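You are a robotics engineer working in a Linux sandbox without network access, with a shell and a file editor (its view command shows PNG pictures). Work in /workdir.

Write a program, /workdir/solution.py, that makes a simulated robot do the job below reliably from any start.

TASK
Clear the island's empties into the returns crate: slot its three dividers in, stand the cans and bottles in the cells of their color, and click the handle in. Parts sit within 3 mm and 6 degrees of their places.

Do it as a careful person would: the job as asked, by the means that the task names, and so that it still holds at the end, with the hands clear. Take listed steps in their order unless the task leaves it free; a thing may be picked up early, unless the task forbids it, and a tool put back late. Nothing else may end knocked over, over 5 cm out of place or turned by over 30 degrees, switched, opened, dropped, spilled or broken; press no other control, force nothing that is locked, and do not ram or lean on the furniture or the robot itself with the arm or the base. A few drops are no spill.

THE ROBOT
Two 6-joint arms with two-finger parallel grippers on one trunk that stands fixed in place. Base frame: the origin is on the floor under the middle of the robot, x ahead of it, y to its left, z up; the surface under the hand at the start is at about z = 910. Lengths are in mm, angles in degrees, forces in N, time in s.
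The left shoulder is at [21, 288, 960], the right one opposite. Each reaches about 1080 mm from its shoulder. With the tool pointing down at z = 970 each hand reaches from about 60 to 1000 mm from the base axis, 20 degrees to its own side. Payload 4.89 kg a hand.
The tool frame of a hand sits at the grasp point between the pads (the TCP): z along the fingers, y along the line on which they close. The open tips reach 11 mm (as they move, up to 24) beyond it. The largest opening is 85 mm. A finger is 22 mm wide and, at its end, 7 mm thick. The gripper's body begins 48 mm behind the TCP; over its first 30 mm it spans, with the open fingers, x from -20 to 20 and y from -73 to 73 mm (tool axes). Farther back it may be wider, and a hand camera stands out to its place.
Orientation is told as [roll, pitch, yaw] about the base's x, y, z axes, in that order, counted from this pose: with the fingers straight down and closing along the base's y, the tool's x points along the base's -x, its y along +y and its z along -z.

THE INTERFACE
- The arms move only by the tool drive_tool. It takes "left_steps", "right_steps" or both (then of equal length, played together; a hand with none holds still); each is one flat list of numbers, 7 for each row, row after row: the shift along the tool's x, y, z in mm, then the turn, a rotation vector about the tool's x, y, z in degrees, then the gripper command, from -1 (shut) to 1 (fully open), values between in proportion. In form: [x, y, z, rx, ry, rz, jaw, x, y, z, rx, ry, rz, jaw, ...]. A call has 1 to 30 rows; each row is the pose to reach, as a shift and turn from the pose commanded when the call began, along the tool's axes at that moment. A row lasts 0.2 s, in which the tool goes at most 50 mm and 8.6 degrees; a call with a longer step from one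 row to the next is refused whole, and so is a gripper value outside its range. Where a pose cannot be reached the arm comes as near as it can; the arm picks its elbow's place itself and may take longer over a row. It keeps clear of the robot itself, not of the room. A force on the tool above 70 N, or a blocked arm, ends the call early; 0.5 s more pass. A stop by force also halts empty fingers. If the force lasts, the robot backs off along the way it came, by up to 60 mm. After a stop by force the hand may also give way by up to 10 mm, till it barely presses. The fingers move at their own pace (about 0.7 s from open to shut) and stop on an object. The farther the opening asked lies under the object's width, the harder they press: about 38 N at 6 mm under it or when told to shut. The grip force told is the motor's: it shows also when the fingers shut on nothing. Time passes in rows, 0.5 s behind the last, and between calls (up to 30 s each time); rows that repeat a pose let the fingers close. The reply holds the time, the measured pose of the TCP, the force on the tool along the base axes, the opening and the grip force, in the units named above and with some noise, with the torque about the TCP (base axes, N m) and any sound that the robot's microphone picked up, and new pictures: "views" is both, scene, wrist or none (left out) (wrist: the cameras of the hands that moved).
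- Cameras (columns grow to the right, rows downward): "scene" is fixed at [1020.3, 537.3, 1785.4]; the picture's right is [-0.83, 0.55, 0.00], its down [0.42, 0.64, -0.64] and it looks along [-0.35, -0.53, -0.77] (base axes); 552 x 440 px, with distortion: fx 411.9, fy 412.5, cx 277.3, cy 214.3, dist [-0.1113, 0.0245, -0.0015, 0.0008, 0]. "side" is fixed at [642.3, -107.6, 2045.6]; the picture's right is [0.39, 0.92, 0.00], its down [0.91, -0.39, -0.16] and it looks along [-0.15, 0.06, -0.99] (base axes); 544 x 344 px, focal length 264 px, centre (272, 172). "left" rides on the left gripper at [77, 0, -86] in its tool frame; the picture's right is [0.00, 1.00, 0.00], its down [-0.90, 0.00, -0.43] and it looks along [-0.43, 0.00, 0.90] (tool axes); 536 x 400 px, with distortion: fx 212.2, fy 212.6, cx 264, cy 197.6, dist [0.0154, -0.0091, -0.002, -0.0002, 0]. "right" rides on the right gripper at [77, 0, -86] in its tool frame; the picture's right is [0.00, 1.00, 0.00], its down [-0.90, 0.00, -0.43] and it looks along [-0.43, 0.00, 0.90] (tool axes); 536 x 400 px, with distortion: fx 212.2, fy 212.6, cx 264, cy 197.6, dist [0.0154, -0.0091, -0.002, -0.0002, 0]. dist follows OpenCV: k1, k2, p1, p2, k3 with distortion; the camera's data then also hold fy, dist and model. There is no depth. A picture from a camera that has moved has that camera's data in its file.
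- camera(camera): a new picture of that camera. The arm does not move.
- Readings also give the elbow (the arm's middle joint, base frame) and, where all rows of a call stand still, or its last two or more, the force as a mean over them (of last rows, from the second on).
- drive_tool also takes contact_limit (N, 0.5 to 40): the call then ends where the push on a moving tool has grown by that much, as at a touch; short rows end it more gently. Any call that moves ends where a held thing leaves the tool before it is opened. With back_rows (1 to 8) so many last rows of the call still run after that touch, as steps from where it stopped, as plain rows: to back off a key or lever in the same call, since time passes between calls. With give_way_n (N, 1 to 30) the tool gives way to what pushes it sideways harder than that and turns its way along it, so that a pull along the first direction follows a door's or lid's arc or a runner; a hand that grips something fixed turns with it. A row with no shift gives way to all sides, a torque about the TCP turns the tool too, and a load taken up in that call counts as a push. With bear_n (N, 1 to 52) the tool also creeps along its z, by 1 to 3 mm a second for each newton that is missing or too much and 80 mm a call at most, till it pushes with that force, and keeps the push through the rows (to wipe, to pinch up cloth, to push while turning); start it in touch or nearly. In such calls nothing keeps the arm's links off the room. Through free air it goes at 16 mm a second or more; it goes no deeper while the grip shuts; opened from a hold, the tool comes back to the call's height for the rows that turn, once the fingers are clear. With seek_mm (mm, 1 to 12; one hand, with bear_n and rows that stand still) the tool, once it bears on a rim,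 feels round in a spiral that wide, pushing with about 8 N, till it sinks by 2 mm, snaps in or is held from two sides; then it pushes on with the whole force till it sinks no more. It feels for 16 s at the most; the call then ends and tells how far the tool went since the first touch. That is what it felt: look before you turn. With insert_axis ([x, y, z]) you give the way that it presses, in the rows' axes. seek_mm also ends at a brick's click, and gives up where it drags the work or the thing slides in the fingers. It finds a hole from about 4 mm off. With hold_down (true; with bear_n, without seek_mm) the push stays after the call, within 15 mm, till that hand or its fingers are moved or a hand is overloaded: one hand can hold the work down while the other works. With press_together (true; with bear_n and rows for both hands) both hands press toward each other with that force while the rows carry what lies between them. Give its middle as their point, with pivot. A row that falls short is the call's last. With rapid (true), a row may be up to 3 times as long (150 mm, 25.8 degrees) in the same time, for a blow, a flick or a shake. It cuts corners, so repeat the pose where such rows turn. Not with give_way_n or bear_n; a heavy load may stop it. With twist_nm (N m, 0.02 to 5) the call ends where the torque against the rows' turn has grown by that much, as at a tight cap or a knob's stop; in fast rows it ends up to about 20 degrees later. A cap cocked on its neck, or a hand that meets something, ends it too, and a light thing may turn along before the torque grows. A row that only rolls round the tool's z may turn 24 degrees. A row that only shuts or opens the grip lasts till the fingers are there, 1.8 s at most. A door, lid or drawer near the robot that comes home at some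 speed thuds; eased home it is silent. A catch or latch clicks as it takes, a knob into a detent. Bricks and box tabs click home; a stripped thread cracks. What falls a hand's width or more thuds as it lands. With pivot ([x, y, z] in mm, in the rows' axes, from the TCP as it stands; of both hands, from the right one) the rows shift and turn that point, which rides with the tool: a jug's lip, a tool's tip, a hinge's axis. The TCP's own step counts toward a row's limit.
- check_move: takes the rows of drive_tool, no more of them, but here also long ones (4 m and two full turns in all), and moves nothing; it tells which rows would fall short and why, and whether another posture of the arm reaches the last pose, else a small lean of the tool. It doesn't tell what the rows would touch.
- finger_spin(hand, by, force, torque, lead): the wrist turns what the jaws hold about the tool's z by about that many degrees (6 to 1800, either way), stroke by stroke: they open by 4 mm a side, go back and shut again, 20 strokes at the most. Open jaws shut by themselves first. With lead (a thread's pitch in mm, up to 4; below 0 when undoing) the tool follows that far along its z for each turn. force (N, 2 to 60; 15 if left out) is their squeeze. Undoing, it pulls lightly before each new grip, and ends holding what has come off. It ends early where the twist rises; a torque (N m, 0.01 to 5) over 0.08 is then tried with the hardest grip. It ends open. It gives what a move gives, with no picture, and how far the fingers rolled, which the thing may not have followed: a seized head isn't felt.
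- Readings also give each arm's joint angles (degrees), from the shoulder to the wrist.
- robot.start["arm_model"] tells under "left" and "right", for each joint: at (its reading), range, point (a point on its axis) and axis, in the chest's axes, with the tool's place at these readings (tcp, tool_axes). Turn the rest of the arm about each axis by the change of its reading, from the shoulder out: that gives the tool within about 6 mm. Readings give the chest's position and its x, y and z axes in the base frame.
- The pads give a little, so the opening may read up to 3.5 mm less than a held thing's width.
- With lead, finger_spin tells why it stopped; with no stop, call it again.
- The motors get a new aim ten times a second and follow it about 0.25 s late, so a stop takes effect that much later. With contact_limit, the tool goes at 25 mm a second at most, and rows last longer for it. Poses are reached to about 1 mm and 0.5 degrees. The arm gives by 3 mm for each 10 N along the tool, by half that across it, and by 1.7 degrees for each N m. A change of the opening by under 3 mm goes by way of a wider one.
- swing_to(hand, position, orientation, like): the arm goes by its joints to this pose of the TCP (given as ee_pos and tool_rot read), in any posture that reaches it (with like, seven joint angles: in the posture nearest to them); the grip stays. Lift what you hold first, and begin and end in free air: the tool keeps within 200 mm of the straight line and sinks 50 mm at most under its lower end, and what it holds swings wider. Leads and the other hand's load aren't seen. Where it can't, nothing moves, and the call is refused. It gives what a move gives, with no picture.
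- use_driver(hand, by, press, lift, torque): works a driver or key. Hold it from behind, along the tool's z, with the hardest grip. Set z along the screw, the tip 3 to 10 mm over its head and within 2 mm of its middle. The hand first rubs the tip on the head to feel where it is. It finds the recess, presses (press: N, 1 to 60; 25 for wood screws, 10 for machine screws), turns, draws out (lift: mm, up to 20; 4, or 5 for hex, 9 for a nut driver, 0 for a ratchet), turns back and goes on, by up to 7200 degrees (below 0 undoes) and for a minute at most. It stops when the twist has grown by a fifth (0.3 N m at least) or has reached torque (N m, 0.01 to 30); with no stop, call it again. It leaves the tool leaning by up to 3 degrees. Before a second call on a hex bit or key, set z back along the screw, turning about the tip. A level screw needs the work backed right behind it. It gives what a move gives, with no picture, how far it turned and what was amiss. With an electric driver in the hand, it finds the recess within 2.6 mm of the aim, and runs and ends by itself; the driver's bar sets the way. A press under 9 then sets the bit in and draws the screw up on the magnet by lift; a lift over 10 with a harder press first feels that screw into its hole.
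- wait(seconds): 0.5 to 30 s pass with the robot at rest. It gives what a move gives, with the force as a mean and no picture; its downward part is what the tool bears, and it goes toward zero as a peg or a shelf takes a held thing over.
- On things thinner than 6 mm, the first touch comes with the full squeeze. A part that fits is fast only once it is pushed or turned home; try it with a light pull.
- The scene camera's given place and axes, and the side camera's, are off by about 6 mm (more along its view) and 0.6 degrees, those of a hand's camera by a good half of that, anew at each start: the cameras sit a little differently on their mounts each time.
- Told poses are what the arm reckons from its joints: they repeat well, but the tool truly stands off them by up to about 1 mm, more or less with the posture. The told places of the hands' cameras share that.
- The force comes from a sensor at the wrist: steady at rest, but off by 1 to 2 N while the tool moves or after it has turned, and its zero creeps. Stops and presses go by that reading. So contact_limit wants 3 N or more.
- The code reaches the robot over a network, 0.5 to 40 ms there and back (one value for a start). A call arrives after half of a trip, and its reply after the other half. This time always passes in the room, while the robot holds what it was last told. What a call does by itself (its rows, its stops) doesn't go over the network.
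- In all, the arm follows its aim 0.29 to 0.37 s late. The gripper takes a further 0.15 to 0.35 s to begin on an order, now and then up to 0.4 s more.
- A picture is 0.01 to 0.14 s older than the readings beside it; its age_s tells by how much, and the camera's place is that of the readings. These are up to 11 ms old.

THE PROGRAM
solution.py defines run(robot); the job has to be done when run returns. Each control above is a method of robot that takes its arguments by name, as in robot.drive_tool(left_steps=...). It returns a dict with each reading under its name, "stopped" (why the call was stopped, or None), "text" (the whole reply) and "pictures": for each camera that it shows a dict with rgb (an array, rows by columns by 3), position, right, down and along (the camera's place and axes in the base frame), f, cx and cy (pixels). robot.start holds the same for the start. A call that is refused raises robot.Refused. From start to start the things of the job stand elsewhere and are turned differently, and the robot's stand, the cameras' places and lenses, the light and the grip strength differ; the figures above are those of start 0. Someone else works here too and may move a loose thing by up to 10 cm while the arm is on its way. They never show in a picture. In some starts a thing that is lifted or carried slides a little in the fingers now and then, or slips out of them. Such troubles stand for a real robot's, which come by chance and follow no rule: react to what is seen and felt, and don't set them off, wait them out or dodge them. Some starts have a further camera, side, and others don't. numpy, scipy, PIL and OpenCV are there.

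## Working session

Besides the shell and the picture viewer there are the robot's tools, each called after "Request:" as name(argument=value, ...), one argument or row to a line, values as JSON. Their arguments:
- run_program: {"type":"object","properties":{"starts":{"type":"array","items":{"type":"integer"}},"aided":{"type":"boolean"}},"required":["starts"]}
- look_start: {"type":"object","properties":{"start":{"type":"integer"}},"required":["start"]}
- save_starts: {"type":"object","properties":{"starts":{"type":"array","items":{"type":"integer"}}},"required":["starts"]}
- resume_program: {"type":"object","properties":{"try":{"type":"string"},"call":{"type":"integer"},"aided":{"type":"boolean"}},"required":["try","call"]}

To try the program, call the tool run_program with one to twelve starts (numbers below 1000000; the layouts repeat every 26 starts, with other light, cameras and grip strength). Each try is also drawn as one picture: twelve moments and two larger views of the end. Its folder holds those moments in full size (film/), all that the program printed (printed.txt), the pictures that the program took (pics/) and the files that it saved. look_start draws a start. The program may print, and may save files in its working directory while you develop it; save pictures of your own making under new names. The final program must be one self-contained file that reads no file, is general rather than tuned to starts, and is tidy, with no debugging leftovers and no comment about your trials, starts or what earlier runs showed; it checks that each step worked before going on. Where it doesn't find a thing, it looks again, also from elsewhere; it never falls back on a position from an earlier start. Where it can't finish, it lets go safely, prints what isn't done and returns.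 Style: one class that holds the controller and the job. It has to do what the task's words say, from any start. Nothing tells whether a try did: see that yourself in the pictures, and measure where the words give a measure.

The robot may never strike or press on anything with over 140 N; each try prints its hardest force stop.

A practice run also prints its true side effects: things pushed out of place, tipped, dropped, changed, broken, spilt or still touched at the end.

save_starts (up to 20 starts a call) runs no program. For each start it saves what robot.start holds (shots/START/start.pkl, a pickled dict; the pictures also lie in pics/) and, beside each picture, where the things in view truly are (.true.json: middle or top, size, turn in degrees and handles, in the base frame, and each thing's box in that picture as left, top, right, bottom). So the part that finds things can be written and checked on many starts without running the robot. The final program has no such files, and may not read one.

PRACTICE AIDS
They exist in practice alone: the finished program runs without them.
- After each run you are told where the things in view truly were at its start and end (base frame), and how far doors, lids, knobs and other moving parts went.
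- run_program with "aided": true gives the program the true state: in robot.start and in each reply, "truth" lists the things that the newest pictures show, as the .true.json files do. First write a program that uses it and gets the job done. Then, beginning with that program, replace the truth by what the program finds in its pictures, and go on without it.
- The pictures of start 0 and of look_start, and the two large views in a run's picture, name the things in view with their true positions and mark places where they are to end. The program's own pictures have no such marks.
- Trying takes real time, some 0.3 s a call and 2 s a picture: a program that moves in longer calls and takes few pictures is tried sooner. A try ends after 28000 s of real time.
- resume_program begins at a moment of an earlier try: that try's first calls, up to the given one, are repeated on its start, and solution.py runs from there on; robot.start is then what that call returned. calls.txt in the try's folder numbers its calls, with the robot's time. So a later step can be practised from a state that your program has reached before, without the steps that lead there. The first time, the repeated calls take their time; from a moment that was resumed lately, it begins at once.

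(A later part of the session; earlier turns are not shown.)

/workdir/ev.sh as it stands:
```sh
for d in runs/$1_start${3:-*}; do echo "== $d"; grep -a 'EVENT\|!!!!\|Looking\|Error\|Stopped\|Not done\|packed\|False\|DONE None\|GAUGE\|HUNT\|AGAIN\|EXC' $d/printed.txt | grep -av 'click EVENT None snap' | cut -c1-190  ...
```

```bash
cd /workdir; sed -i 's/GAUGE/GAUGE\\|DROP/' ev.sh; sh ev.sh 013 22 | grep -av 'AGAIN$' | cut -c1-170; grep -v "is packed" o0.txt o1.txt | cut -d: -f2- | cut -c1-300
```

```text
== runs/013_start0
t214 DROP short [ 616.1  -27.3 1091.3]
Looking again: the right hand didn't arrive: dropped.
t219 AGAIN ()
t354 HUNT short 9 False
t421 AGAIN ('crate', 'short')
t548 HUNT short 9 False
t577 AGAIN ('crate', 'short')
t690 HUNT short 6 ('short off [ 21.6 -23.5   0.4] 2.6 tilt 90/41 !!!!', array([600.9,  32.9, 928.4]), ['-0.03 #74', '0.25 #75', '0.30 #76'])
t749 AGAIN ('crate', 'short')
t887 HUNT short 9 False
Stopped: a short divider isn't to be found or to be reached.
Not done: short divider, handle.
== runs/013_start1
t206 DROP short [ 591.9  -61.  1150.9]
t208    l hover EVENT None thud   err [-1.4 -0.5  0.2] at [ 575.9  -20.7 1174.6] F [0.7, -0.4, -0.5] gap 12.7 0.1
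Looking again: the left hand didn't arrive: dropped.
t210 AGAIN ()
t329 HUNT short 9 False
t393 AGAIN ('crate', 'short')
t473 HUNT short 3 ('short off [ 1.5 -0.8 -0.3] 0.3 tilt 90/91', array([566.5, -38.6, 912.8]), ['0.61 #51', '0.58 #52', '0.53 #53'])
t578    GAUGE [ 1.4  0.7 -0.1] [-0.1 -0.1 -1.1] short off [ 0.  -0.8  0.3] -0.5 tilt 70/70 #63
t664 DROP handle [ 730.5  137.  1130.1]
t665    r hover EVENT None thud   err [0.8 0.4 0.3] at [ 730.9  124.9 1149.2] F [1.0, 0.0, -0.3] gap 19.6 0.1
Looking again: the right hand didn't arrive: dropped.
t668 AGAIN ()
t754 HUNT handle 3 ('handle off [0.2 0.9 0.1] 0.5 tilt 180/70 !!!!', array([764.3, 135.8, 918.1]), ['0.41 #76', '0.57 #77', '0.72 #78'])
t754 AGAIN ('crate', 'handle')
t842 HUNT handle 3 ('handle off [0.7 1.1 0.3] 0.4 tilt 180/69 !!!!', array([764.2, 135.3, 917.9]), ['0.40 #87', '0.59 #88', '0.72 #89'])
t894 AGAIN ('crate', 'handle')
t984 HUNT handle 3 ('handle off [-0.1 -1.2  0.2] 0.5 tilt 180/69 !!!!', array([764.3, 135.9, 917.9]), ['0.41 #104', '0.58 #105', '0.73 #106'])
t1037 AGAIN ('crate', 'handle')
t1125 HUNT handle 3 ('handle off [ 0.1 -1.   0.1] 0.5 tilt 180/69 !!!!', array([764.2, 136.1, 918. ]), ['0.42 #121', '0.58 #122', '0.71 #123'])
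Stopped: a handle isn't to be found or to be reached.
Not done: handle.
== runs/013_start11
t146 DROP long [ 681.7 -316.1  976.5]
t156    crate True 0.69 #18 moved 0.2 crate off [-0.9  1.1  0. ] -0.1 tilt 0/0 long off [  1.    0.4 -27.3] -0.3 tilt 1/0 !!!!
t166    r hover EVENT touch None   err [ 0.2 -0.  27.1] at [ 722.8   24.4 1002.5] F [-0.8, -0.1, 1.3] gap 5.1 38.6
t183    GAUGE [  0.3  -0.1 -27.5] [-0.  -0.3 -0. ] long off [ 0.2  0.2 -0.6] 0.5 tilt 23/22 #20
t203    r hover EVENT touch None   err [ 0.7 -1.2 41.3] at [ 724.3   25.  1044.2] F [-0.2, 0.3, 0.9] gap 4.8 38.3
t219    GAUGE [0.  0.  0.6] [ 0.  -0.1 -0. ] long off [ 0.4  0.1 -0. ] 0.5 tilt 22/23 #23
t282 DROP short [ 601.6 -161.4 1064.1]
t283    r hover EVENT None thud   err [-0.3 -0.9 -0.6] at [ 619.3 -199.6 1089.9] F [0.8, -0.8, 0.2] gap 12.8 0.1
Looking again: the right hand didn't arrive: dropped.
t286 AGAIN ()
t363 HUNT short 3 ('short off [-0.2  1.2  0.1] 0.1 tilt 0/0', array([ 613. , -182.4,  940.8]), ['0.73 #36', '0.68 #37', '0.56 #38'])
t494 DROP handle [ 775.  -273.4 1100.3]
t495    r hover EVENT None thud   err [-0.7 -0.2 -0.4] at [ 779.1 -282.6 1120.5] F [0.3, -0.4, -0.8] gap 19.5 0.0
Looking again: the right hand didn't arrive: dropped.
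t498 AGAIN ()
t577 HUNT handle 3 ('handle off [ 1.2 -3.6 -2.7] 0.2 tilt 90/34 !!!!', array([ 812.9, -256.3,  925.3]), ['0.61 #56', '0.43 #57', '0.67 #58'])
t594    near True 0.50 #59 moved 5.8 handle off [-4.7 -3.8 -2.7] 0.1 tilt 90/35 !!!!
t601    r near EVENT stopped in row 1 (right hand): the held thing left the tool; the commanded pose is now the None   err [-0.6 -1.2  4.5] at [ 852.7 -369.2  949.1] F [0
t601    grip 0.0 32.2 False
Looking again: the fingers missed the handle.
t604 AGAIN ()
t684 HUNT handle 3 ('handle off [-0.1  3.4 -0.5] -0.1 tilt 90/73 !!!!', array([ 816.8, -255.8,  917.9]), ['0.48 #68', '0.71 #69', '0.55 #70'])
== runs/013_start12
t226 DROP short [ 760.7 -147.1 1071.8]
t227    r hover EVENT None thud   err [ 0.3 -0.2 -0.8] at [ 764.1 -177.8 1098.3] F [1.0, 0.5, 0.4] gap 12.8 0.1
Looking again: the right hand didn't arrive: dropped.
t230 AGAIN ()
t357 HUNT short 9 False
t390    r near EVENT touch None   err [-1.3 -7.4 39.9] at [ 791.4 -207.9 1014.3] F [0.2, -0.4, 1.3] gap 24.3 0.0
Looking again: the fingers missed the short divider.
t391 AGAIN ()
t527 HUNT short 9 False
t564    r near EVENT touch None   err [ 0.4 -1.5  8.2] at [ 797.3 -190.6  982.6] F [0.1, 0.1, 1.3] gap 24.0 0.1
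Looking again: the fingers missed the short divider.
t565 AGAIN ()
t699 HUNT short 9 False
t733    r near EVENT touch None   err [-2.2 -6.1 40.3] at [ 790.5 -206.4 1014.7] F [0.5, -0.2, 1.6] gap 23.7 0.1
Looking again: the fingers missed the short divider.
t734 AGAIN ()
t856 HUNT short 9 False
t892    r near EVENT touch None   err [ 0.1 -1.4  7.7] at [ 797.  -190.5  982.1] F [0.4, -0.2, 1.2] gap 24.3 0.0
Looking again: the fingers missed the short divider.
t893 AGAIN ()
t1012 HUNT short 6 ('short off [331.   67.5  54.7] 9.0 tilt 0/27 !!!!', array([686.9, 182.3, 957.9]), ['0.46 #110', '0.02 #111', '0.57 #112'])
t1044    r near EVENT touch None   err [-1.9 -6.5 40. ] at [ 790.8 -206.9 1014.4] F [0.2, 0.3, 1.3] gap 24.0 0.2
== runs/013_start2
t142 DROP long [ 566.4   20.9 1109.9]
Looking again: the left hand didn't arrive: dropped.
t146 AGAIN ()
t231 HUNT long 3 ('long off [-0.5  0.1  1. ] -0.5 tilt 95/95', array([586.9,  61.7, 960.4]), ['0.69 #26', '0.72 #27', '0.59 #28'])
t270 HUNT green 3 ('green off [ 0.1  1.6 13.5] 0.0 tilt 90/94 !!!!', array([461.8, -50.8, 941.5]), ['0.32 #29', '0.37 #30', '-0.01 #31'])
t308    GAUGE [0.6 0.5 0.1] [0.3 0.  0.5] long off [-0.7 -0.7  0.8] -0.2 tilt 70/70 #34
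t396 DROP short [ 540.2  -35.8 1059.3]
t398    l hover EVENT None thud   err [ 0.4  0.6 -1.1] at [ 568.5   -1.8 1080.6] F [1.2, 1.1, 0.0] gap 12.9 0.0
Looking again: the left hand didn't arrive: dropped.
t400 AGAIN ()
t527 HUNT short 9 False
t574 HUNT green 3 ('green off [0.1 3.2 3. ] 0.0 tilt 90/89 !!!!', array([471.4, -37.4, 938.8]), ['0.45 #56', '0.50 #57', '0.54 #58'])
t644 AGAIN ('crate', 'short')
t724 HUNT short 3 ('short off [ 0.9  0.2 -0.1] 0.4 tilt 0/0', array([535.4, -41.2, 941.1]), ['0.69 #71', '0.69 #72', '0.73 #73'])
t788 HUNT green 6 ('green off [ 0.9 -1.4 13. ] 0.0 tilt 90/92 !!!!', array([463.1, -51.1, 943.6]), ['0.18 #77', '0.19 #78', '0.49 #79'])
t930 DROP handle [ 691.1  101.9 1174.1]
t932    r hover EVENT None thud   err [ 0.  -0.1 -0.5] at [ 691.3   89.9 1193.7] F [1.0, 0.5, 0.3] gap 20.1 0.0
Looking again: the right hand didn't arrive: dropped.
t935 AGAIN ()
t1015 HUNT handle 3 ('handle off [-0.  -0.2 -0.2] -0.2 tilt 90/89', array([778.2,  93.1, 921.2]), ['0.76 #99', '0.71 #100', '0.66 #101'])
t1064 HUNT green 3 ('green off [ 0.4  0.9 11. ] 0.0 tilt 90/87 !!!!', array([463.3, -48.8, 940.6]), ['0.31 #102', '0.54 #103', '0.28 #104'])
t1088    grip 18.2 37.8 False
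== runs/013_start3
t158 DROP long [ 580.2  -40.4 1183.5]
t159    l hover EVENT None thud, thud, thud, thud   err [ 1.1 -0.6  0. ] at [ 581.   -39.3 1208.8] F [0.3, 0.1, -0.8] gap 12.9 0.2
Looking again: the left hand didn't arrive: dropped.
t162 AGAIN ()
t247 HUNT long 3 ('long off [1.2 0.1 0.5] 0.1 tilt 92/92', array([631.9, -47. , 917.1]), ['0.66 #26', '0.62 #27', '0.65 #28'])
t315 HUNT bottle 6 ('bottle off [0.2 2.7 9.3] 0.0 tilt 90/92 !!!!', array([ 420.7, -206.7,  938.6]), ['0.13 #32', '0.31 #33', '0.42 #34'])
t353    GAUGE [-1.6  0.8  0.1] [ 0.5 -0.  -0.4] long off [ 0.2 -0.9  0. ] 0.0 tilt 110/111 #37
t462 DROP short [ 758.9 -167.4  982.7]
Looking again: the short divider has slipped out.
t466 AGAIN ()
t599 HUNT short 9 False
t651 HUNT bottle 3 ('bottle off [-0.9  0.3  0.2] 0.0 tilt 90/90', array([ 413.7, -212.6,  940.7]), ['0.59 #59', '0.44 #60', '0.38 #61'])
t715 AGAIN ('crate', 'short')
t802 HUNT short 3 ('short off [ 1.1  1.1 -0.3] 0.5 tilt 0/0', array([ 759.6, -168.5,  949.3]), ['0.75 #74', '0.76 #75', '0.79 #76'])
t848 HUNT bottle 3 ('bottle off [-2.5  4.   0.6] 0.0 tilt 90/95 !!!!', array([ 414.8, -212.6,  936.7]), ['0.48 #77', '0.40 #78', '0.05 #79'])
t986 DROP handle [ 775.3   76.  1197.5]
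t987    r hover EVENT None thud   err [ 1.7 -1.1  1.8] at [ 775.1   60.8 1216.2] F [0.3, -0.8, -0.4] gap 19.6 0.0
Looking again: the right hand didn't arrive: dropped.
t990 AGAIN ()
t1075 HUNT handle 3 ('handle off [  8.2 -10.5  -2.9] -4.5 tilt 0/52 !!!!', array([ 828.4, -190.9,  928.2]), ['0.57 #99', '0.38 #100', '0.61 #101'])
t1119 HUNT bottle 3 ('bottle off [-1.2 -0.4  0.5] 0.0 tilt 90/90', array([ 414.2, -212.6,  941.2]), ['0.66 #102', '0.52 #103', '0.44 #104'])
t1136    near True 0.43 #105 moved 0.2 handle off [  8.3 -10.3  -2.9] -4.5 tilt 0/52 !!!!
== runs/013_start4
t149 DROP long [ 667.1 -147.5 1131.2]
t150    r hover EVENT None thud   err [-0.1  0.1 -0.2] at [ 667.7 -146.1 1156.6] F [0.3, 0.6, 0.5] gap 12.7 0.1
Looking again: the right hand didn't arrive: dropped.
t153 AGAIN ()
t234 HUNT long 3 ('long off [ 0.4 -0.3 -0.5] 0.1 tilt 90/90', array([ 671.4, -158.5,  936.3]), ['0.73 #26', '0.67 #27', '0.73 #28'])
t274    GAUGE [-1.3 -0.5  0.1] [0.6 0.  0.3] long off [ 1.2  0.7 -1. ] 0.3 tilt 70/69 #31
t389 DROP short [ 728.1 -176.  1070.9]
Looking again: the right hand didn't arrive: dropped.
t394 AGAIN ()
t523 HUNT short 9 False
t541    inspect True 0.59 #53 moved 0.3 short off [ 0.6 -2.5  0. ] -0.6 tilt 6/0 !!!!
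t553    near True 0.82 #54 moved 0.4 short off [ 0.7 -2.1  0. ] -0.6 tilt 6/0 !!!!
t597 AGAIN ('crate', 'short')
t680 HUNT short 3 ('short off [-1.  -0.2  0.3] -0.4 tilt 93/93', array([ 769.3, -165. ,  938.2]), ['0.74 #65', '0.79 #66', '0.75 #67'])
t776    GAUGE [ 0.3 -0.1  0.1] [ 0.2 -0.  -0.4] short off [ 0.3 -0.2  0.2] -0.2 tilt 70/70 #76
t865 DROP handle [ 749.7  -36.8 1101.9]
t866    r hover EVENT None thud   err [-0.4  0.6 -0.9] at [ 748.3  -47.9 1120.3] F [0.2, -0.2, 0.4] gap 19.9 0.2
Looking again: the right hand didn't arrive: dropped.
t869 AGAIN ()
Looking once more: the left hand didn't arrive: it fell short.
t1032 HUNT handle 3 ('handle off [-22.1 -12.4   0.9] 0.4 tilt 11/55 !!!!', array([753.3, -58.1, 947.1]), ['0.45 #99', '0.45 #100', '0.59 #101'])
== runs/013_start5
t148 DROP long [ 658.2 -173.1 1042.9]
Looking again: the right hand didn't arrive: dropped.
t152 AGAIN ()
t232 HUNT long 3 ('long off [-0.3  1.1 -0.6] 0.1 tilt 37/36', array([ 677.1, -167.4,  956.9]), ['0.76 #26', '0.59 #27', '0.55 #28'])
t264    crate True 0.58 #30 moved 0.9 crate off [0.  1.2 0. ] 0.3 tilt 0/0 long off [-0.1 -0.  -4.3] -0.2 tilt 3/0 !!!!
t274    r hover EVENT touch None   err [-0.  -0.4 45.8] at [ 675.1  166.1 1020.2] F [-0.4, 0.6, 2.1] gap 4.8 27.7
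t288    GAUGE [ -2.4  -0.1 -11.9] [ 0.   8.6 -0. ] long off [ 0.9 -0.5 -0.4] -0.3 tilt 29/29 #32
Looking again: no hand has a free way.
t305 AGAIN ()
t385 HUNT long 3 ('long off [ 0.5  0.6 -2.1] -0.2 tilt 37/36', array([ 677.8, -168. ,  958.3]), ['0.69 #41', '0.43 #42', '0.67 #43'])
t473 DROP short [ 612.3  -82.5 1071.7]
t474    r hover EVENT None thud   err [-0.4  0.1 -0.1] at [ 622.4 -123.3 1097.2] F [-0.1, -0.3, -0.4] gap 12.8 0.1
Looking again: the right hand didn't arrive: dropped.
t477 AGAIN ()
t624 HUNT short 9 False
t640    inspect True 0.68 #66 moved 0.2 short off [0.4 3.3 0. ] 0.5 tilt 6/0 !!!!
t652    near True 0.62 #67 moved 0.3 short off [0.2 3.5 0. ] 0.6 tilt 6/0 !!!!
t688 AGAIN ('crate', 'short')
t767 HUNT short 3 ('short off [ 0.2 -0.9  0.3] -0.1 tilt 0/0', array([ 620.8, -115.6,  940.7]), ['0.76 #78', '0.75 #79', '0.65 #80'])
t896 DROP handle [879.3 -89.6 976.4]
Looking again: the right hand didn't arrive: dropped.
t900 AGAIN ()
== runs/013_start7
t168 DROP long [ 556.3  -55.4 1178.9]
t169    l hover EVENT None thud   err [ 1.1 -0.7 -0.1] at [ 556.5  -54.  1204. ] F [0.2, -0.6, -0.1] gap 12.9 0.0
Looking again: the left hand didn't arrive: dropped.
t172 AGAIN ()
t256 HUNT long 3 ('long off [-0.1  0.1  1. ] -0.3 tilt 90/90', array([547. ,  -8.9, 912.1]), ['0.58 #26', '0.67 #27', '0.36 #28'])
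t256 AGAIN ('crate', 'long')
t339 HUNT long 3 ('long off [0.2 0.2 0.8] -0.0 tilt 90/90', array([546.8,  -9.3, 912.2]), ['0.61 #37', '0.65 #38', '0.48 #39'])
t395 AGAIN ('crate', 'long')
t484 HUNT long 3 ('long off [0.1 0.1 0.7] -0.2 tilt 90/90', array([546.7,  -9. , 911.9]), ['0.62 #54', '0.67 #55', '0.37 #56'])
t541 AGAIN ('crate', 'long')
t627 HUNT long 3 ('long off [0.1 0.2 0.8] -0.0 tilt 90/90', array([546.7,  -9.2, 912.2]), ['0.61 #71', '0.66 #72', '0.47 #73'])
Stopped: a long divider isn't to be found or to be reached.
Not done: long divider, short divider, handle.
== runs/013_start9
t232 DROP short [ 707.6 -274.4 1063.6]
t234    r hover EVENT None thud   err [-0.6  0.8  0.4] at [ 725.7 -313.9 1088.9] F [-0.6, -0.4, -0.3] gap 12.7 0.0
Looking again: the right hand didn't arrive: dropped.
t237 AGAIN ()
t316 HUNT short 3 ('short off [-0.2 -0.3 -0.6] 0.0 tilt 0/0', array([ 711.6, -284. ,  949.6]), ['0.76 #30', '0.66 #31', '0.77 #32'])
t448 DROP handle [ 823.4 -350.7  973.1]
Looking again: the right hand didn't arrive: dropped.
t452 AGAIN ()
t536 HUNT handle 3 ('handle off [ 0.  -1.  -1.2] 0.2 tilt 0/10 !!!!', array([ 823.3, -352.3,  920.3]), ['0.73 #50', '0.62 #51', '0.66 #52'])
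t575    crate True 0.64 #54 moved 0.7 crate off [ 0.3 -0.7  0. ] 0.1 tilt 0/0 handle off [-3.3 -1.  -1.6] 0.0 tilt 6/6 !!!!
t583    r hover EVENT None snap   err [0.4 0.4 1.4] at [ 792.8   26.9 1137.7] F [2.3, 0.3, 1.9] gap 11.9 40.7
The crate is packed.
0 views4,4 lon:r-10(14) sho:r+0(16) sho:r+0(13) gre:l+0(2) gre:l+0(3) red:l+30(15) red:r-60(39)->[510. -90.] red:l+30(29) bot:l-15(2) bot:l-15(2) han:r-30(14) sim 436s cpu 90s
2 views4,4 lon:l+0(13) sho:l+0(17) sho:r-10(13) gre:l+0(2) gre:l-30(12) red:l+15(17) red:l+30(30) bot:l+0(1) bot:l+0(1) han:r-30(13) sim 385s cpu 54s
4 views4,4 lon:r-10(13) sho:r-10(18) sho:r+0(13) gre:l+0(2) gre:l+0(7) red:l+30(15) red:r+30(31) bot:l+0(1) bot:l+0(1) han:r-30(14) sim 413s cpu 105s
6 views4,4 lon:l-10(13) sho:r-10(17) sho:r-10(13) gre:l+0(4) gre:l+0(4) red:l+15(15) red:l+30(35) bot:l-15(2) bot:l+0(2) han:r-40(15) sim 413s cpu 86s
8 views4,4 lon:r-10(13) sho:r-10(17) sho:r-10(13) gre:l-15(3) gre:l+0(2) red:l+15(16) red:l+15(35) bot:l-15(2) bot:l-30(4) han:r-40c-12(99)->[ 630. -270.] han:l-20(13) sim 431s cpu 276s
Stopped: a green can isn't to be found or to be reached.
Not done: green can, handle.
10 views4,4 lon:l-10(12) sho:l+0(17) sho:l+0(13) gre:l+0(2) red:l+15(16) red:r-45(10) bot:l+0(1) bot:l+0(1) RECOVER RECOVER RECOVER sim 322s cpu 385s
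12 views4,4 lon:r-10(13) sho:r-10(19) sho:r+0(13) gre:l+0(2) gre:r-15(7) red:l+30(15) red:l+30(32) bot:l+0(1) bot:l+0(1) han:r-30(14) sim 406s cpu 419s
14 views4,4 lon:l-10(12) sho:l+0(19) sho:r-10(14) gre:l+0(2) gre:l+0(2) red:l+15(16) red:r+60(63)->[450.  60.] red:l+30(29) bot:l-15(2) bot:l-30(4) han:r-40(18) sim 469s cpu 481s
16 views4,4 lon:r-10(12) sho:r+0(17) sho:r+0(13) gre:l+0(3) gre:l-15(4) red:l+15(15) red:l+30(29) bot:l-15(2) bot:l+0(1) han:r+0c-12(73)->[ 780. -390.] han:r-20(14) sim 429s cpu 455s
18 views4,4 lon:r-10(12) sho:r+0(17) sho:r+0(13) gre:l+0(2) gre:r+0(2) red:l+15(15) red:l+30(29) bot:l-15(2) bot:l+0(1) han:r-20(12) sim 415s cpu 330s
20 views4,4 lon:r-10(13) sho:r-10(17) sho:r+0(13) gre:l+0(2) gre:l+0(3) red:l+30(17) red:r+30(30) bot:l-15(2) bot:l-15(2) han:r-30(15) sim 419s cpu 366s
22 views4,4 lon:r-10(17) sho:r-30(42) sho:r-10(13) gre:l-15(3) gre:r-15(12) red:l+15(21) bot:r-45(6) red:r-45(40)->[ 540. -330.] red:l+15(30) bot:l-30(4) han:r-30(15) sim 479s cpu 289s
24 views4,4 lon:r-10(12) sho:r+0(17) sho:r+0(13) gre:l+0(3) gre:l+0(6) red:l+30(15) red:l+30(38) bot:l+0(1) bot:l-15(2) han:r-30(14) sim 414s cpu 303s
1 views4,4 lon:r-10(12) sho:l+0(18) sho:r+0(13) gre:l+0(4) gre:l-15(8) red:l+30(15) red:r+30(29) bot:l+0(1) bot:l+0(1) han:r-30(13) sim 420s cpu 67s
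3 views4,4 lon:l-10(14) sho:l+10(24) sho:r-10(13) gre:l+0(2) gre:l-15(4) red:l+15(15) red:l+30(36) bot:l-15(2) bot:l+0(1) han:r-40(17) sim 406s cpu 101s
5 views4,4 lon:r-10(12) sho:r+0(17) sho:r+0(13) gre:l+0(3) gre:l-15(5) red:l+30(15) red:l+30(29) bot:l+0(1) bot:l+0(1) han:r-40(24) sim 409s cpu 130s
7 views4,4 lon:r-10(14) sho:r-10(21) sho:r-10(13) gre:l+0(2) gre:l+15(4) red:l+15(16) red:r-45(39)->[ 480. -270.] red:l+15(29) bot:l-15(2) bot:l+0(1) han:r-30(14) sim 439s cpu 267s
9 views4,4 lon:r-10(14) sho:r-10(21) sho:r-10(13) gre:l-15(5) gre:l-15(6) red:l-30(27) red:l+30(29) bot:l-30(8) bot:l-15(3) han:r-30(13) sim 420s cpu 1021s
11 views4,4 lon:r-10(12) sho:r+0(16) sho:r+0(13) gre:l-15(3) gre:l-15(3) red:l+15(16) red:r+30(29) bot:l-15(2) bot:r-15(2) han:r-30(15) sim 422s cpu 405s
13 views4,4 lon:l-10(14) sho:l+0(17) sho:l-10(13) gre:l+0(2) gre:l-30(7) red:l+15(15) red:l+30(29) bot:l+0(1) bot:l+0(1) han:r-30(14) sim 412s cpu 293s
15 views4,4 lon:l-10(12) sho:l+0(18) sho:r-10(13) gre:l+0(3) red:l-30(27) bot:l+0(1) gre:l-60(37) red:l+15(29) bot:l-15(2) han:r-40(21) sim 437s cpu 294s
17 views4,4 lon:r-10(13) sho:l+0(17) sho:r+0(13) gre:l+0(3) gre:l-15(3) red:l+15(15) red:r+15(29) bot:l+0(1) bot:l+0(1) han:r-20(14) sim 413s cpu 420s
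19 views4,4 red:l+0(1)->[630. -90.] cra:l-30(71)->[-187.  -13.] bot:l+0(41)->[420.  30.] lon:l-20(31) bot:l-15(43)->[450. 180.] sho:r+30(37) sho:r+30(18) gre:l-15(3) gre:l-15(3) red:l-30(24) red:l+30(31) bot:l-15(2) bot:l-15(2) han:r-40(35)->[ 630. -120.] han:l-20(13) sim 558s cpu 361s
21 views4,4 lon:l-10(12) sho:r+0(17) sho:r-10(13) gre:l+0(2) gre:l-15(3) red:l+30(15) red:l+30(32) bot:l+0(1) bot:l-15(2) han:r-20(13) sim 397s cpu 251s
23 views4,4 lon:r-10(13) sho:r-10(18) sho:r+0(13) gre:l+0(2) gre:l-15(3) red:l+15(15) red:r-30(39)->[390.  30.] red:l+30(29) bot:l+0(1) bot:l-30(4) han:l-20(12) sim 465s cpu 182s
25 views4,4 lon:r-10(12) sho:r+0(17) sho:r+0(13) gre:l+0(2) gre:r+0(2) red:l+15(15) red:r+15(31) bot:l-15(2) bot:l-15(2) han:r-20(14) sim 408s cpu 109s
```

```bash
cd /workdir && ls && wc -l src/* && cat mk.sh && cat src/a_geom*
```

```text
all.py
base.py
dv.py
ed.py
ev.sh
exp3.py
exp4.py
exp5.py
exp6.py
fake.py
fake3.py
lay.py
m1.py
m10.py
m11.py
m12.py
m13.py
m14.py
m15.py
m2.py
m3.py
m4.py
m5.py
m6.py
m7.py
m8.py
m9.py
mk.sh
mont.py
o0.txt
o1.txt
pics
runs
shots
solution.py
src
src_bak1
start0
t1.py
t2.py
t3.py
tw.py
v
vt.py
xl11.npy
xl6.npy
  433 src/a_geom.py
  379 src/b_plan.py
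  115 src/c_view.py
  138 src/d_fit.py
  202 src/d_look.py
  547 src/e_job.py
 1814 total
#!/bin/sh
# mk.sh [x]: assemble solution.py (x: with logging)
cat src/a_geom.py src/b_plan.py src/c_view.py src/d_fit.py src/d_look.py src/e_job.py > solution.py
[ -n "$1" ] && cat exp5.py >> solution.py
python3 -c "import ast;ast.parse(open('solution.py').read())"
"""Packs the returns crate: dividers in, cans and bottles into their cells, handle clicked in.

Lengths are in mm, angles in degrees, forces in N. A pose is a 4 x 4 matrix in the base frame.
"""
import heapq
from collections import Counter
from functools import partial
from itertools import combinations, cycle, product, takewhile
from types import SimpleNamespace as Record

import cv2
import numpy as np
from scipy import ndimage
from scipy.spatial.distance import cdist
from scipy.spatial.transform import Rotation

# ------------------------------------------------------------------------------------ poses

UP = np.array([0.0, 0.0, 1.0])
DOWN = np.diag([-1.0, 1.0, -1.0, 1.0])


def pose(place=(0, 0, 0), turn=(0, 0, 0)):
    """The pose with this place and this rotation vector."""
    result = np.eye(4)
    result[:3, :3] = cv2.Rodrigues(np.radians(np.array(turn, float)))[0]
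    result[:3, 3] = place
    return result


def yawed(angle, place=(0, 0, 0)):
    return pose(place, (0, 0, angle))


def shifted(frame, shift):
    result = frame.copy()
    result[:3, 3] += shift
    return result


def inverse(frame):
    return np.linalg.inv(frame)


def apply(frame, points):
    return np.asarray(points, float) @ frame[:3, :3].T + frame[:3, 3]


def turn_of(frame):
    return Rotation.from_matrix(frame[:3, :3]).as_rotvec(degrees=True)


def yaw_of(frame):
    return np.degrees(np.arctan2(frame[1, 0], frame[0, 0]))


def lean_of(frame):
    return np.degrees(np.arccos(np.clip(frame[2, 2], -1, 1)))


def norm(vectors):
    return np.sqrt(np.einsum("...i,...i", vectors, vectors))


def unit(vectors):
    return vectors / np.maximum(norm(vectors), 1e-9)[..., None]


def wrap(angle, period=360):
    return (angle + period / 2) % period - period / 2


def apart(first, second):
    """The distance and the angle between two poses."""
    change = inverse(first) @ second
    return norm(change[:3, 3]), norm(turn_of(change))


def line(first, last, step=20.0, step_angle=6.0):
    """Evenly spaced poses behind `first`, up to `last`."""
    change = inverse(first) @ last
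    shift, turn = change[:3, 3], turn_of(change)
    count = int(max(1, np.ceil(norm(shift) / step), np.ceil(norm(turn) / step_angle)))
    return [first @ pose(shift * k / count, turn * k / count) for k in range(1, count + 1)]


def chain(poses, step=20.0):
    """The poses with straight lines between them."""
    return [poses[0]] + [p for a, b in zip(poses, poses[1:]) for p in line(a, b, step)]


# ----------------------------------------------------------------------------------- things

TABLE = 910.0
FLOOR, RIM, POST = 9.0, 54.0, 217.0      # heights in the crate
PITCH = 79.0                             # from cell to cell
COLUMN = {"red": -PITCH, "green": 0.0, "bottle": PITCH}
ROUND = tuple(COLUMN)
CANS = ("red", "green")
DIVIDERS = ("long", "short")
SLIM = (*DIVIDERS, "handle")
LOOSE = (*ROUND, "handle")                # what can be set down anywhere
HALF_LENGTH = {"long": 115.0, "short": 75.5, "handle": 132.0}
FOOT = {"crate": 0.0, "block": 0.0, "long": 31.0, "short": 31.0, "handle": 9.0,
        "red": 61.0, "green": 61.0, "bottle": 100.0}


def box(centre, half):
    return Record(shape="box", centre=np.array(centre, float), half=np.array(half, float))


def drum(radius, low, high, middle=(0, 0)):
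    return Record(shape="drum", centre=np.array([*middle, (low + high) / 2]),
                  half=np.array([radius, radius, (high - low) / 2]))


def relief(heights):
    """A solid that rises to these heights on a grid of 10 mm."""
    empty = np.arange(0, 400, 10) >= heights[..., None]
    return Record(shape="relief", centre=np.zeros(3), half=10.0 * np.array(empty.shape),
                  distances=ndimage.distance_transform_edt(empty, 10) - 7)


def lathe(*rings):
    """Points on rings, each given by radius and height."""
    return np.array([(r * np.cos(a), r * np.sin(a), z) for r, z in rings
                     for a in np.radians(np.arange(0, 360, 10))])


SOLIDS = {
    "crate": [box((0, 0, 4), (124, 84.5, 4))]
    + [box((0, s * 80.5, 27), (124, 4, 27)) for s in (-1, 1)]
    + [box((s * 120, 0, 27), (4, 84.5, 27)) for s in (-1, 1)]
    + [box((s * 120, 0, 135.5), (4, 18, 81.5)) for s in (-1, 1)],
    "island": [box((465, 1500, -450.5), (465, 1500, 450))],
    "block": [box((0, 0, 4), (75, 66.5, 4))]
    + [box((x, y, 18), (10, 8, 10)) for x in (-50, 50) for y in (46, 11, -24)],
    "long": [box((0, 0, 0), (115, 2.5, 31))],
    "short": [box((0, 0, 0), (75.5, 2.5, 31))],
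    "handle": [box((0, 0, 0), (125, 6, 7.5))] + [box((s * 128.5, 0, 0), (3.5, 11, 9)) for s in (-1, 1)],
    "red": [drum(33, -61, 49), drum(28, 49, 61)],
    "green": [drum(33, -61, 49), drum(28, 49, 61)],
    "bottle": [drum(32, -100, 58), drum(25, 58, 76), drum(15.5, 76, 104)],
}


def make_thing(kind, frame, solids=None):
    return Record(kind=kind, pose=frame, solids=solids or SOLIDS[kind], views=[],
                  seat=None, fallen=False, seatings=0)


def without(things, *left_out):
    return [t for t in things if not any(t is other for other in left_out)]


def solid_distance(solid, points):
    """Signed distance of points, given in the thing's frame, from one of its solids."""
    if solid.shape == "relief":
        return ndimage.map_coordinates(solid.distances, points.T / 10, order=1, mode="nearest").T
    over = np.abs(points - solid.centre)
    if solid.shape == "drum":
        over = np.stack([norm(over[..., :2]), over[..., 2]], -1) - solid.half[1:]
    else:
        over = over - solid.half
    return norm(np.maximum(over, 0)) + np.minimum(over.max(-1), 0)


def clearances(centres, radii, things, cap=60.0):
    """How far each sphere stays from the nearest thing, up to `cap`."""
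    points, sizes = centres.reshape(-1, 3), np.broadcast_to(radii, centres.shape[:-1]).ravel()
    result = np.full(len(points), cap)
    low = np.flatnonzero(points[:, 2] - sizes < TABLE + 260 + cap)
    x, y, size = points[low, 0], points[low, 1], sizes[low]
    for thing in things:
        reach = max(norm(np.abs(s.centre) + s.half) for s in thing.solids) + cap
        near = low[np.hypot(x - thing.pose[0, 3], y - thing.pose[1, 3]) < reach + size]
        if len(near):
            local = (points[near] - thing.pose[:3, 3]) @ thing.pose[:3, :3]
            distance = np.min([solid_distance(s, local) for s in thing.solids], 0)
            result[near] = np.minimum(result[near], distance - sizes[near])
    return result.reshape(centres.shape[:-1])


def passage(solid, eye, points, grow):
    """How much of each line of sight runs through a solid; all is in the thing's frame."""
    if solid.shape == "relief":
        return (solid_distance(solid, np.linspace(points, eye, 25)) < -5).sum(0)
    origin, rays, half = eye - solid.centre, points - eye + 1e-9, solid.half + grow
    ends = np.sort([(-half - origin) / rays, (half - origin) / rays], 0)
    if solid.shape == "drum":
        square = np.square(rays[:, :2]).sum(1)
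        middle = -(rays[:, :2] @ origin[:2]) / square
        spread = middle ** 2 - (origin[:2] @ origin[:2] - half[0] ** 2) / square
        ends[:, :, 0] = middle + np.sqrt(np.maximum(spread, 0)) * [[-1], [1]]
    return np.maximum(ends[1].min(1).clip(0, 1) - ends[0].max(1).clip(0, 1), 0) * norm(rays)


def hidden(eye, points, things, grow=0.0):
    """Which points the things, grown by so much, hide from the eye."""
    result = np.zeros(len(points), bool)
    for thing in things:
        into = inverse(thing.pose)
        for solid in thing.solids:
            result |= passage(solid, apply(into, eye), apply(into, points), grow) > 0.3
    return result


def skin(solid, spacing=16.0):
    """Points along the edges of a box or all round a drum."""
    axes = [np.linspace(-h, h, int(2 * h / spacing) + 2) for h in solid.half]
    if solid.shape == "drum":
        return solid.centre + lathe(*[(solid.half[0], z) for z in axes[2]])[::3]
    grid = np.array(list(product(*axes)))
    return solid.centre + grid[(np.abs(grid) > solid.half - 1e-6).sum(1) >= 2]


SKIN = {kind: np.concatenate([skin(solid) for solid in SOLIDS[kind]])
        for kind in SOLIDS if kind != "island"}

# ------------------------------------------------------------------------------------- arms

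HANDS = ("left", "right")
OTHER = {"left": "right", "right": "left"}
SIDE = {"left": 1.0, "right": -1.0}
SHOULDER = {hand: np.array([60.0, 420.0 * SIDE[hand], 960.0]) for hand in HANDS}
UPPER_ARM, FOREARM, WRIST_ASIDE, WRIST_AHEAD, TOOL_LENGTH = 425.0, 392.0, 134.0, 100.0, 242.0
OPEN = 85.0
ARM_RADII = np.r_[np.repeat([72, 72, 74, 78, 78, 62, 60, 59, 58, 57, 55, 52], 2), [46] * 4, 0]
PARK = {hand: pose((310, 300 * SIDE[hand], 1380)) @ DOWN for hand in HANDS}


def tip_of(gap):
    """How far the finger tips reach beyond the TCP at this opening."""
    return np.sqrt(57.15 ** 2 - (gap / 2 - 5) ** 2) - 32.7


def hand_spheres(gap):
    """Spheres (x, y, z, radius) in the tool frame: of the fingers, and of the rest of the hand."""
    y, tip = gap / 2, tip_of(gap)
    finger = [(8, y + 3.5, tip - 3.3, 3.5), (6, y + 6, tip - 11, 6), (6, y + 6, tip - 21, 6),
              (6, y + 6, tip - 31, 6), (6, y + 9, tip - 45, 9), (5, y + 21, tip - 47, 9)]
    knuckle, hinge = np.array([y + 21, tip - 47]), np.array([52 + gap / 8, -62 - gap * gap / 360])
    finger += [(4, *(knuckle + (hinge - knuckle) * k / 3), 10) for k in (1, 2, 3)]
    finger += [(11, y / 2 + 10, tip / 2 - 63, 9)]
    fingers = np.concatenate([np.array(finger) * (a, b, 1, 1) for a in (-1, 1) for b in (-1, 1)])
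    body = [(0, 14, -65, 21), (0, -14, -65, 21), (0, 28, -88, 24), (0, -28, -88, 24),
            (0, 0, -108, 38), (0, 0, -130, 41), (0, 0, -155, 45), (0, 0, -185, 46),
            (0, 0, -215, 46), (83, 10, -100, 22), (83, -10, -100, 22), (55, 0, -116, 22),
            (18, 0, -102, 22), (-42, 0, -170, 10)]
    body += [(-46, side, z, 17) for side in (-6, 6) for z in (-94, -112)]
    return fingers, np.array(body, float)


def arm_posture(hand, poses):
    """For tool poses: the slack to the arm's limits, and sphere centres along its links."""
    side, along = SIDE[hand], poses[:, :3, 2]
    wrist = poses[:, :3, 3] - TOOL_LENGTH * along - SHOULDER[hand]
    radial = norm(wrist[:, :2])
    heading = (np.arctan2(wrist[:, 1], wrist[:, 0])
               + side * np.arcsin(WRIST_ASIDE / np.maximum(radial, WRIST_ASIDE)))
    ahead = np.stack([np.cos(heading), np.sin(heading), 0 * heading], 1)
    across = np.cross(UP, ahead)
    link = np.cross(along, across)
    bend = np.degrees(np.arcsin(np.minimum(norm(link), 1)))
    link = unit(link)
    end = wrist - WRIST_AHEAD * link + side * WRIST_ASIDE * across
    span = norm(end)
    opening = (UPPER_ARM ** 2 + span ** 2 - FOREARM ** 2) / (2 * UPPER_ARM * span)
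    rise = np.arctan2(end[:, 2], (end * ahead).sum(1)) + np.arccos(np.clip(opening, -1, 1))
    elbow = UPPER_ARM * (np.cos(rise)[:, None] * ahead + np.sin(rise)[:, None] * UP)
    roll = np.degrees(np.arccos(np.clip(-(poses[:, :3, 0] * link).sum(1), -1, 1)))
    inward = -side * across
    centres = [elbow * k + inward * d for k in (0.3, 0.48, 0.65, 0.83, 1) for d in (120, 165)]
    centres += [elbow + (end - elbow) * k / 6 + inward * d for k in range(7) for d in (-25, 15)]
    centres += [end + inward * 70, wrist - 105 * link, wrist - 50 * link, wrist - 10 * along]
    centres += [47 * ahead + 235 * inward - 60 * UP]  # the shoulder's corner, below the island's top
    slack = np.stack([812 - span, 3 * (171 - roll),
                      np.min([span - 200, radial - 190, 3 * (bend - 18)], 0)], 1)
    return slack, np.stack(centres, 1) + SHOULDER[hand]


def robot_spheres(hand, tool, gap):
    """All spheres (x, y, z, radius) of one arm with its hand."""
    spheres = np.concatenate(hand_spheres(gap)) + (0, 0, 0, 4)
    spheres[:, :3] = apply(tool, spheres[:, :3])
    return np.concatenate([spheres, np.c_[arm_posture(hand, tool[None])[1][0], ARM_RADII]])


PARKED = {hand: robot_spheres(hand, PARK[hand], OPEN)[::2] for hand in HANDS}


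def margins(hand, poses, gap, things, load=None, other_arm=None):
    """For each pose, the room left at the joints and around arm, hand, fingers and load."""
    poses = np.asarray(poses)
    slack, arm = arm_posture(hand, poses)
    if slack.min() < 0:
        return slack
    groups = [(arm, ARM_RADII + 6)]
    fingers, body = hand_spheres(gap)
    for spheres in [body + (0, 0, 0, 3), fingers] + ([] if load is None else [load]):
        centres = spheres[:, :3] @ poses[:, :3, :3].transpose(0, 2, 1) + poses[:, None, :3, 3]
        groups.append((centres, spheres[:, 3]))
    centres = np.concatenate([c for c, _ in groups], 1)
    radii = np.concatenate([r for _, r in groups])
    starts = np.cumsum([0] + [len(r) for _, r in groups[:-1]])
    room = np.minimum.reduceat(clearances(centres, radii, things), starts, 1)
    if other_arm is None:
        other_arm = PARKED[OTHER[hand]]
    some = np.r_[:starts[2], starts[2]:len(radii):5]
    own = np.r_[starts[1]:starts[2], starts[2]:len(radii):5]
    upper = np.concatenate([arm[:, :10:2], (arm[:, :1] - 0.3 * arm[:, 8:9]) / 0.7], 1)
    to_other = cdist(centres[:, some].reshape(-1, 3), other_arm[:, :3]) - other_arm[:, 3]
    to_other = to_other.reshape(len(poses), len(some), -1)
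    to_own = norm(centres[:, own, None] - upper[:, None]) - ARM_RADII[0]
    to_robot = np.minimum((to_other.min(2) - radii[some]).min(1) - 30,
                          (to_own.min(2) - radii[own]).min(1) - 10)
    return np.c_[slack, to_robot, room]


def tightness(room):
    """A cost for each row of margins: nothing when all is roomy, infinite on a touch."""
    cost = (100 / (np.clip(room, 0, 50) + 3) - 100 / 53).sum(-1)
    return np.where(room.min(-1) < 0, np.inf, cost)


def to_state(hand, tool):
    """A tool pose as place, yaw (as the wrist has to wind to it) and lean."""
    x, y, z, w = Rotation.from_matrix((tool @ DOWN)[:3, :3]).as_quat()
    wrist = tool[:3, 3] - TOOL_LENGTH * tool[:3, 2] - SHOULDER[hand]
    heading = np.degrees(np.arctan2(wrist[1], wrist[0])
                         + SIDE[hand] * np.arcsin(min(1, WRIST_ASIDE / norm(wrist[:2]))))
    link = np.cross(tool[:3, 2], yawed(heading)[:3, 1])
    roll = np.degrees(np.arctan2(-link @ tool[:3, 1], -link @ tool[:3, 0]))
    yaw = heading + roll + wrap(2 * np.degrees(np.arctan2(z, w)) - heading - roll)
    return np.r_[tool[:3, 3], yaw, turn_of(yawed(-yaw) @ tool @ DOWN)[:2]]


def from_state(state):
    return yawed(state[3], state[:3]) @ pose(turn=(state[4], state[5], 0)) @ DOWN


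def state_line(first, last, step):
    change = last - first
    count = int(max(1, np.ceil(norm(change[:3]) / step),
                    np.ceil((abs(change[3]) + norm(change[4:])) / (step / 4.5))))
    return [from_state(first + change * k / count) for k in range(1, count + 1)]


def waypoints(hand, first, last):
    """States above both ends of a route and drawn back toward the shoulder."""
    states = []
    for own, far in ((first, last), (last, first)):
        back = unit((SHOULDER[hand] - own[:3]) * (1, 1, 0))
        aside = np.cross(UP, back)
        for rise, pull, slide in ((35, 0, 0), (80, 0, 0), (140, 0, 0), (210, 0, 0), (280, 0, 0),
                                  (20, 70, 0), (70, 50, 0), (140, 100, 0), (220, 170, 0),
                                  (160, 280, 0), (290, 330, 0), (30, 30, 90), (30, 30, -90),
                                  (90, 110, 180), (90, 110, -180), (160, -120, 0)):
            place = own[:3] + rise * UP + pull * back + slide * aside
            states.append(np.r_[place, own[3:]])
            if rise >= 140:
                states += [np.r_[place, far[3:]], np.r_[place, (own[3] + far[3]) / 2, 0, 0]]
    return states


def scattered(first, last, count):
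    """Random states around both ends of a route, for ways out of a tight corner."""
    random = np.random.default_rng(count)
    spread = random.uniform(0.2, 1.5, (count, 1)) * (90, 90, 70, 35, 16, 16)
    steps = random.normal((0, 0, 0.8, 0, 0, 0), 1, (count, 6)) * spread
    return [*(first + steps), *(last + steps)]


def search_route(states, room_at):
    """The cheapest free way from the first state to the second by any others, or None."""
    ends = [room_at([from_state(state)]) for state in states[:2]]

    def length(a, b):
        change = states[a] - states[b]
        return norm(change[:3]) + 1.5 * abs(change[3]) + 3 * norm(change[4:])

    def price(a, b):
        poses = np.array(state_line(states[a], states[b], 12.0))
        room = room_at(poses)
        for end, own in enumerate(ends):
            if end in (a, b) and own.min() < 1:
                close = norm(poses[:, :3, 3] - states[end][:3]) < 60
                count = min(room.shape[1], own.shape[1])
                room[close, :count] += np.maximum(1 - own[0, :count], 0)
        return length(a, b) + 25 + 4 * tightness(room).sum()

    def rest(node):
        return (node != 1) * (2 * length(node, 1) + arrival)

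    arrival = 16 * tightness(np.maximum(ends[1], 1)).sum()
    parent, queue = {}, [(0.0, True, 0.0, 0, 0)]
    while queue and 1 not in parent:
        _, priced, cost, node, before = heapq.heappop(queue)
        if node in parent:
            continue
        if not priced:
            cost += price(before, node)
            if np.isfinite(cost):
                heapq.heappush(queue, (cost + rest(node), True, cost, node, before))
            continue
        parent[node] = before
        for after in set(range(len(states))) - set(parent):
            guess = cost + 1.3 * length(node, after) + 25 + rest(after)
            heapq.heappush(queue, (guess, False, cost, after, node))
    if 1 not in parent:
        return None
    poses, node = [], 1
    while node:
        poses = state_line(states[parent[node]], states[node], 34.0) + poses
        node = parent[node]
        poses = [from_state(states[node])] * bool(node) + poses
    return poses


def find_route(hand, start, goal, gap, things, load=None, other_arm=None):
    """A free way between two tool poses as a list of poses, or None."""
    def room_at(poses):
        return margins(hand, poses, gap, things, load, other_arm) - 3

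    if margins(hand, [goal], gap, things, None, other_arm).min() < -3:
        return None
    states = [to_state(hand, start), to_state(hand, goal)]
    for more in (waypoints(hand, *states), scattered(*states, 80), scattered(*states, 200)):
        states += [state for state in more if room_at([from_state(state)]).min() > 2]
        route = search_route(states, room_at)
        if route:
            return route
    return None
```

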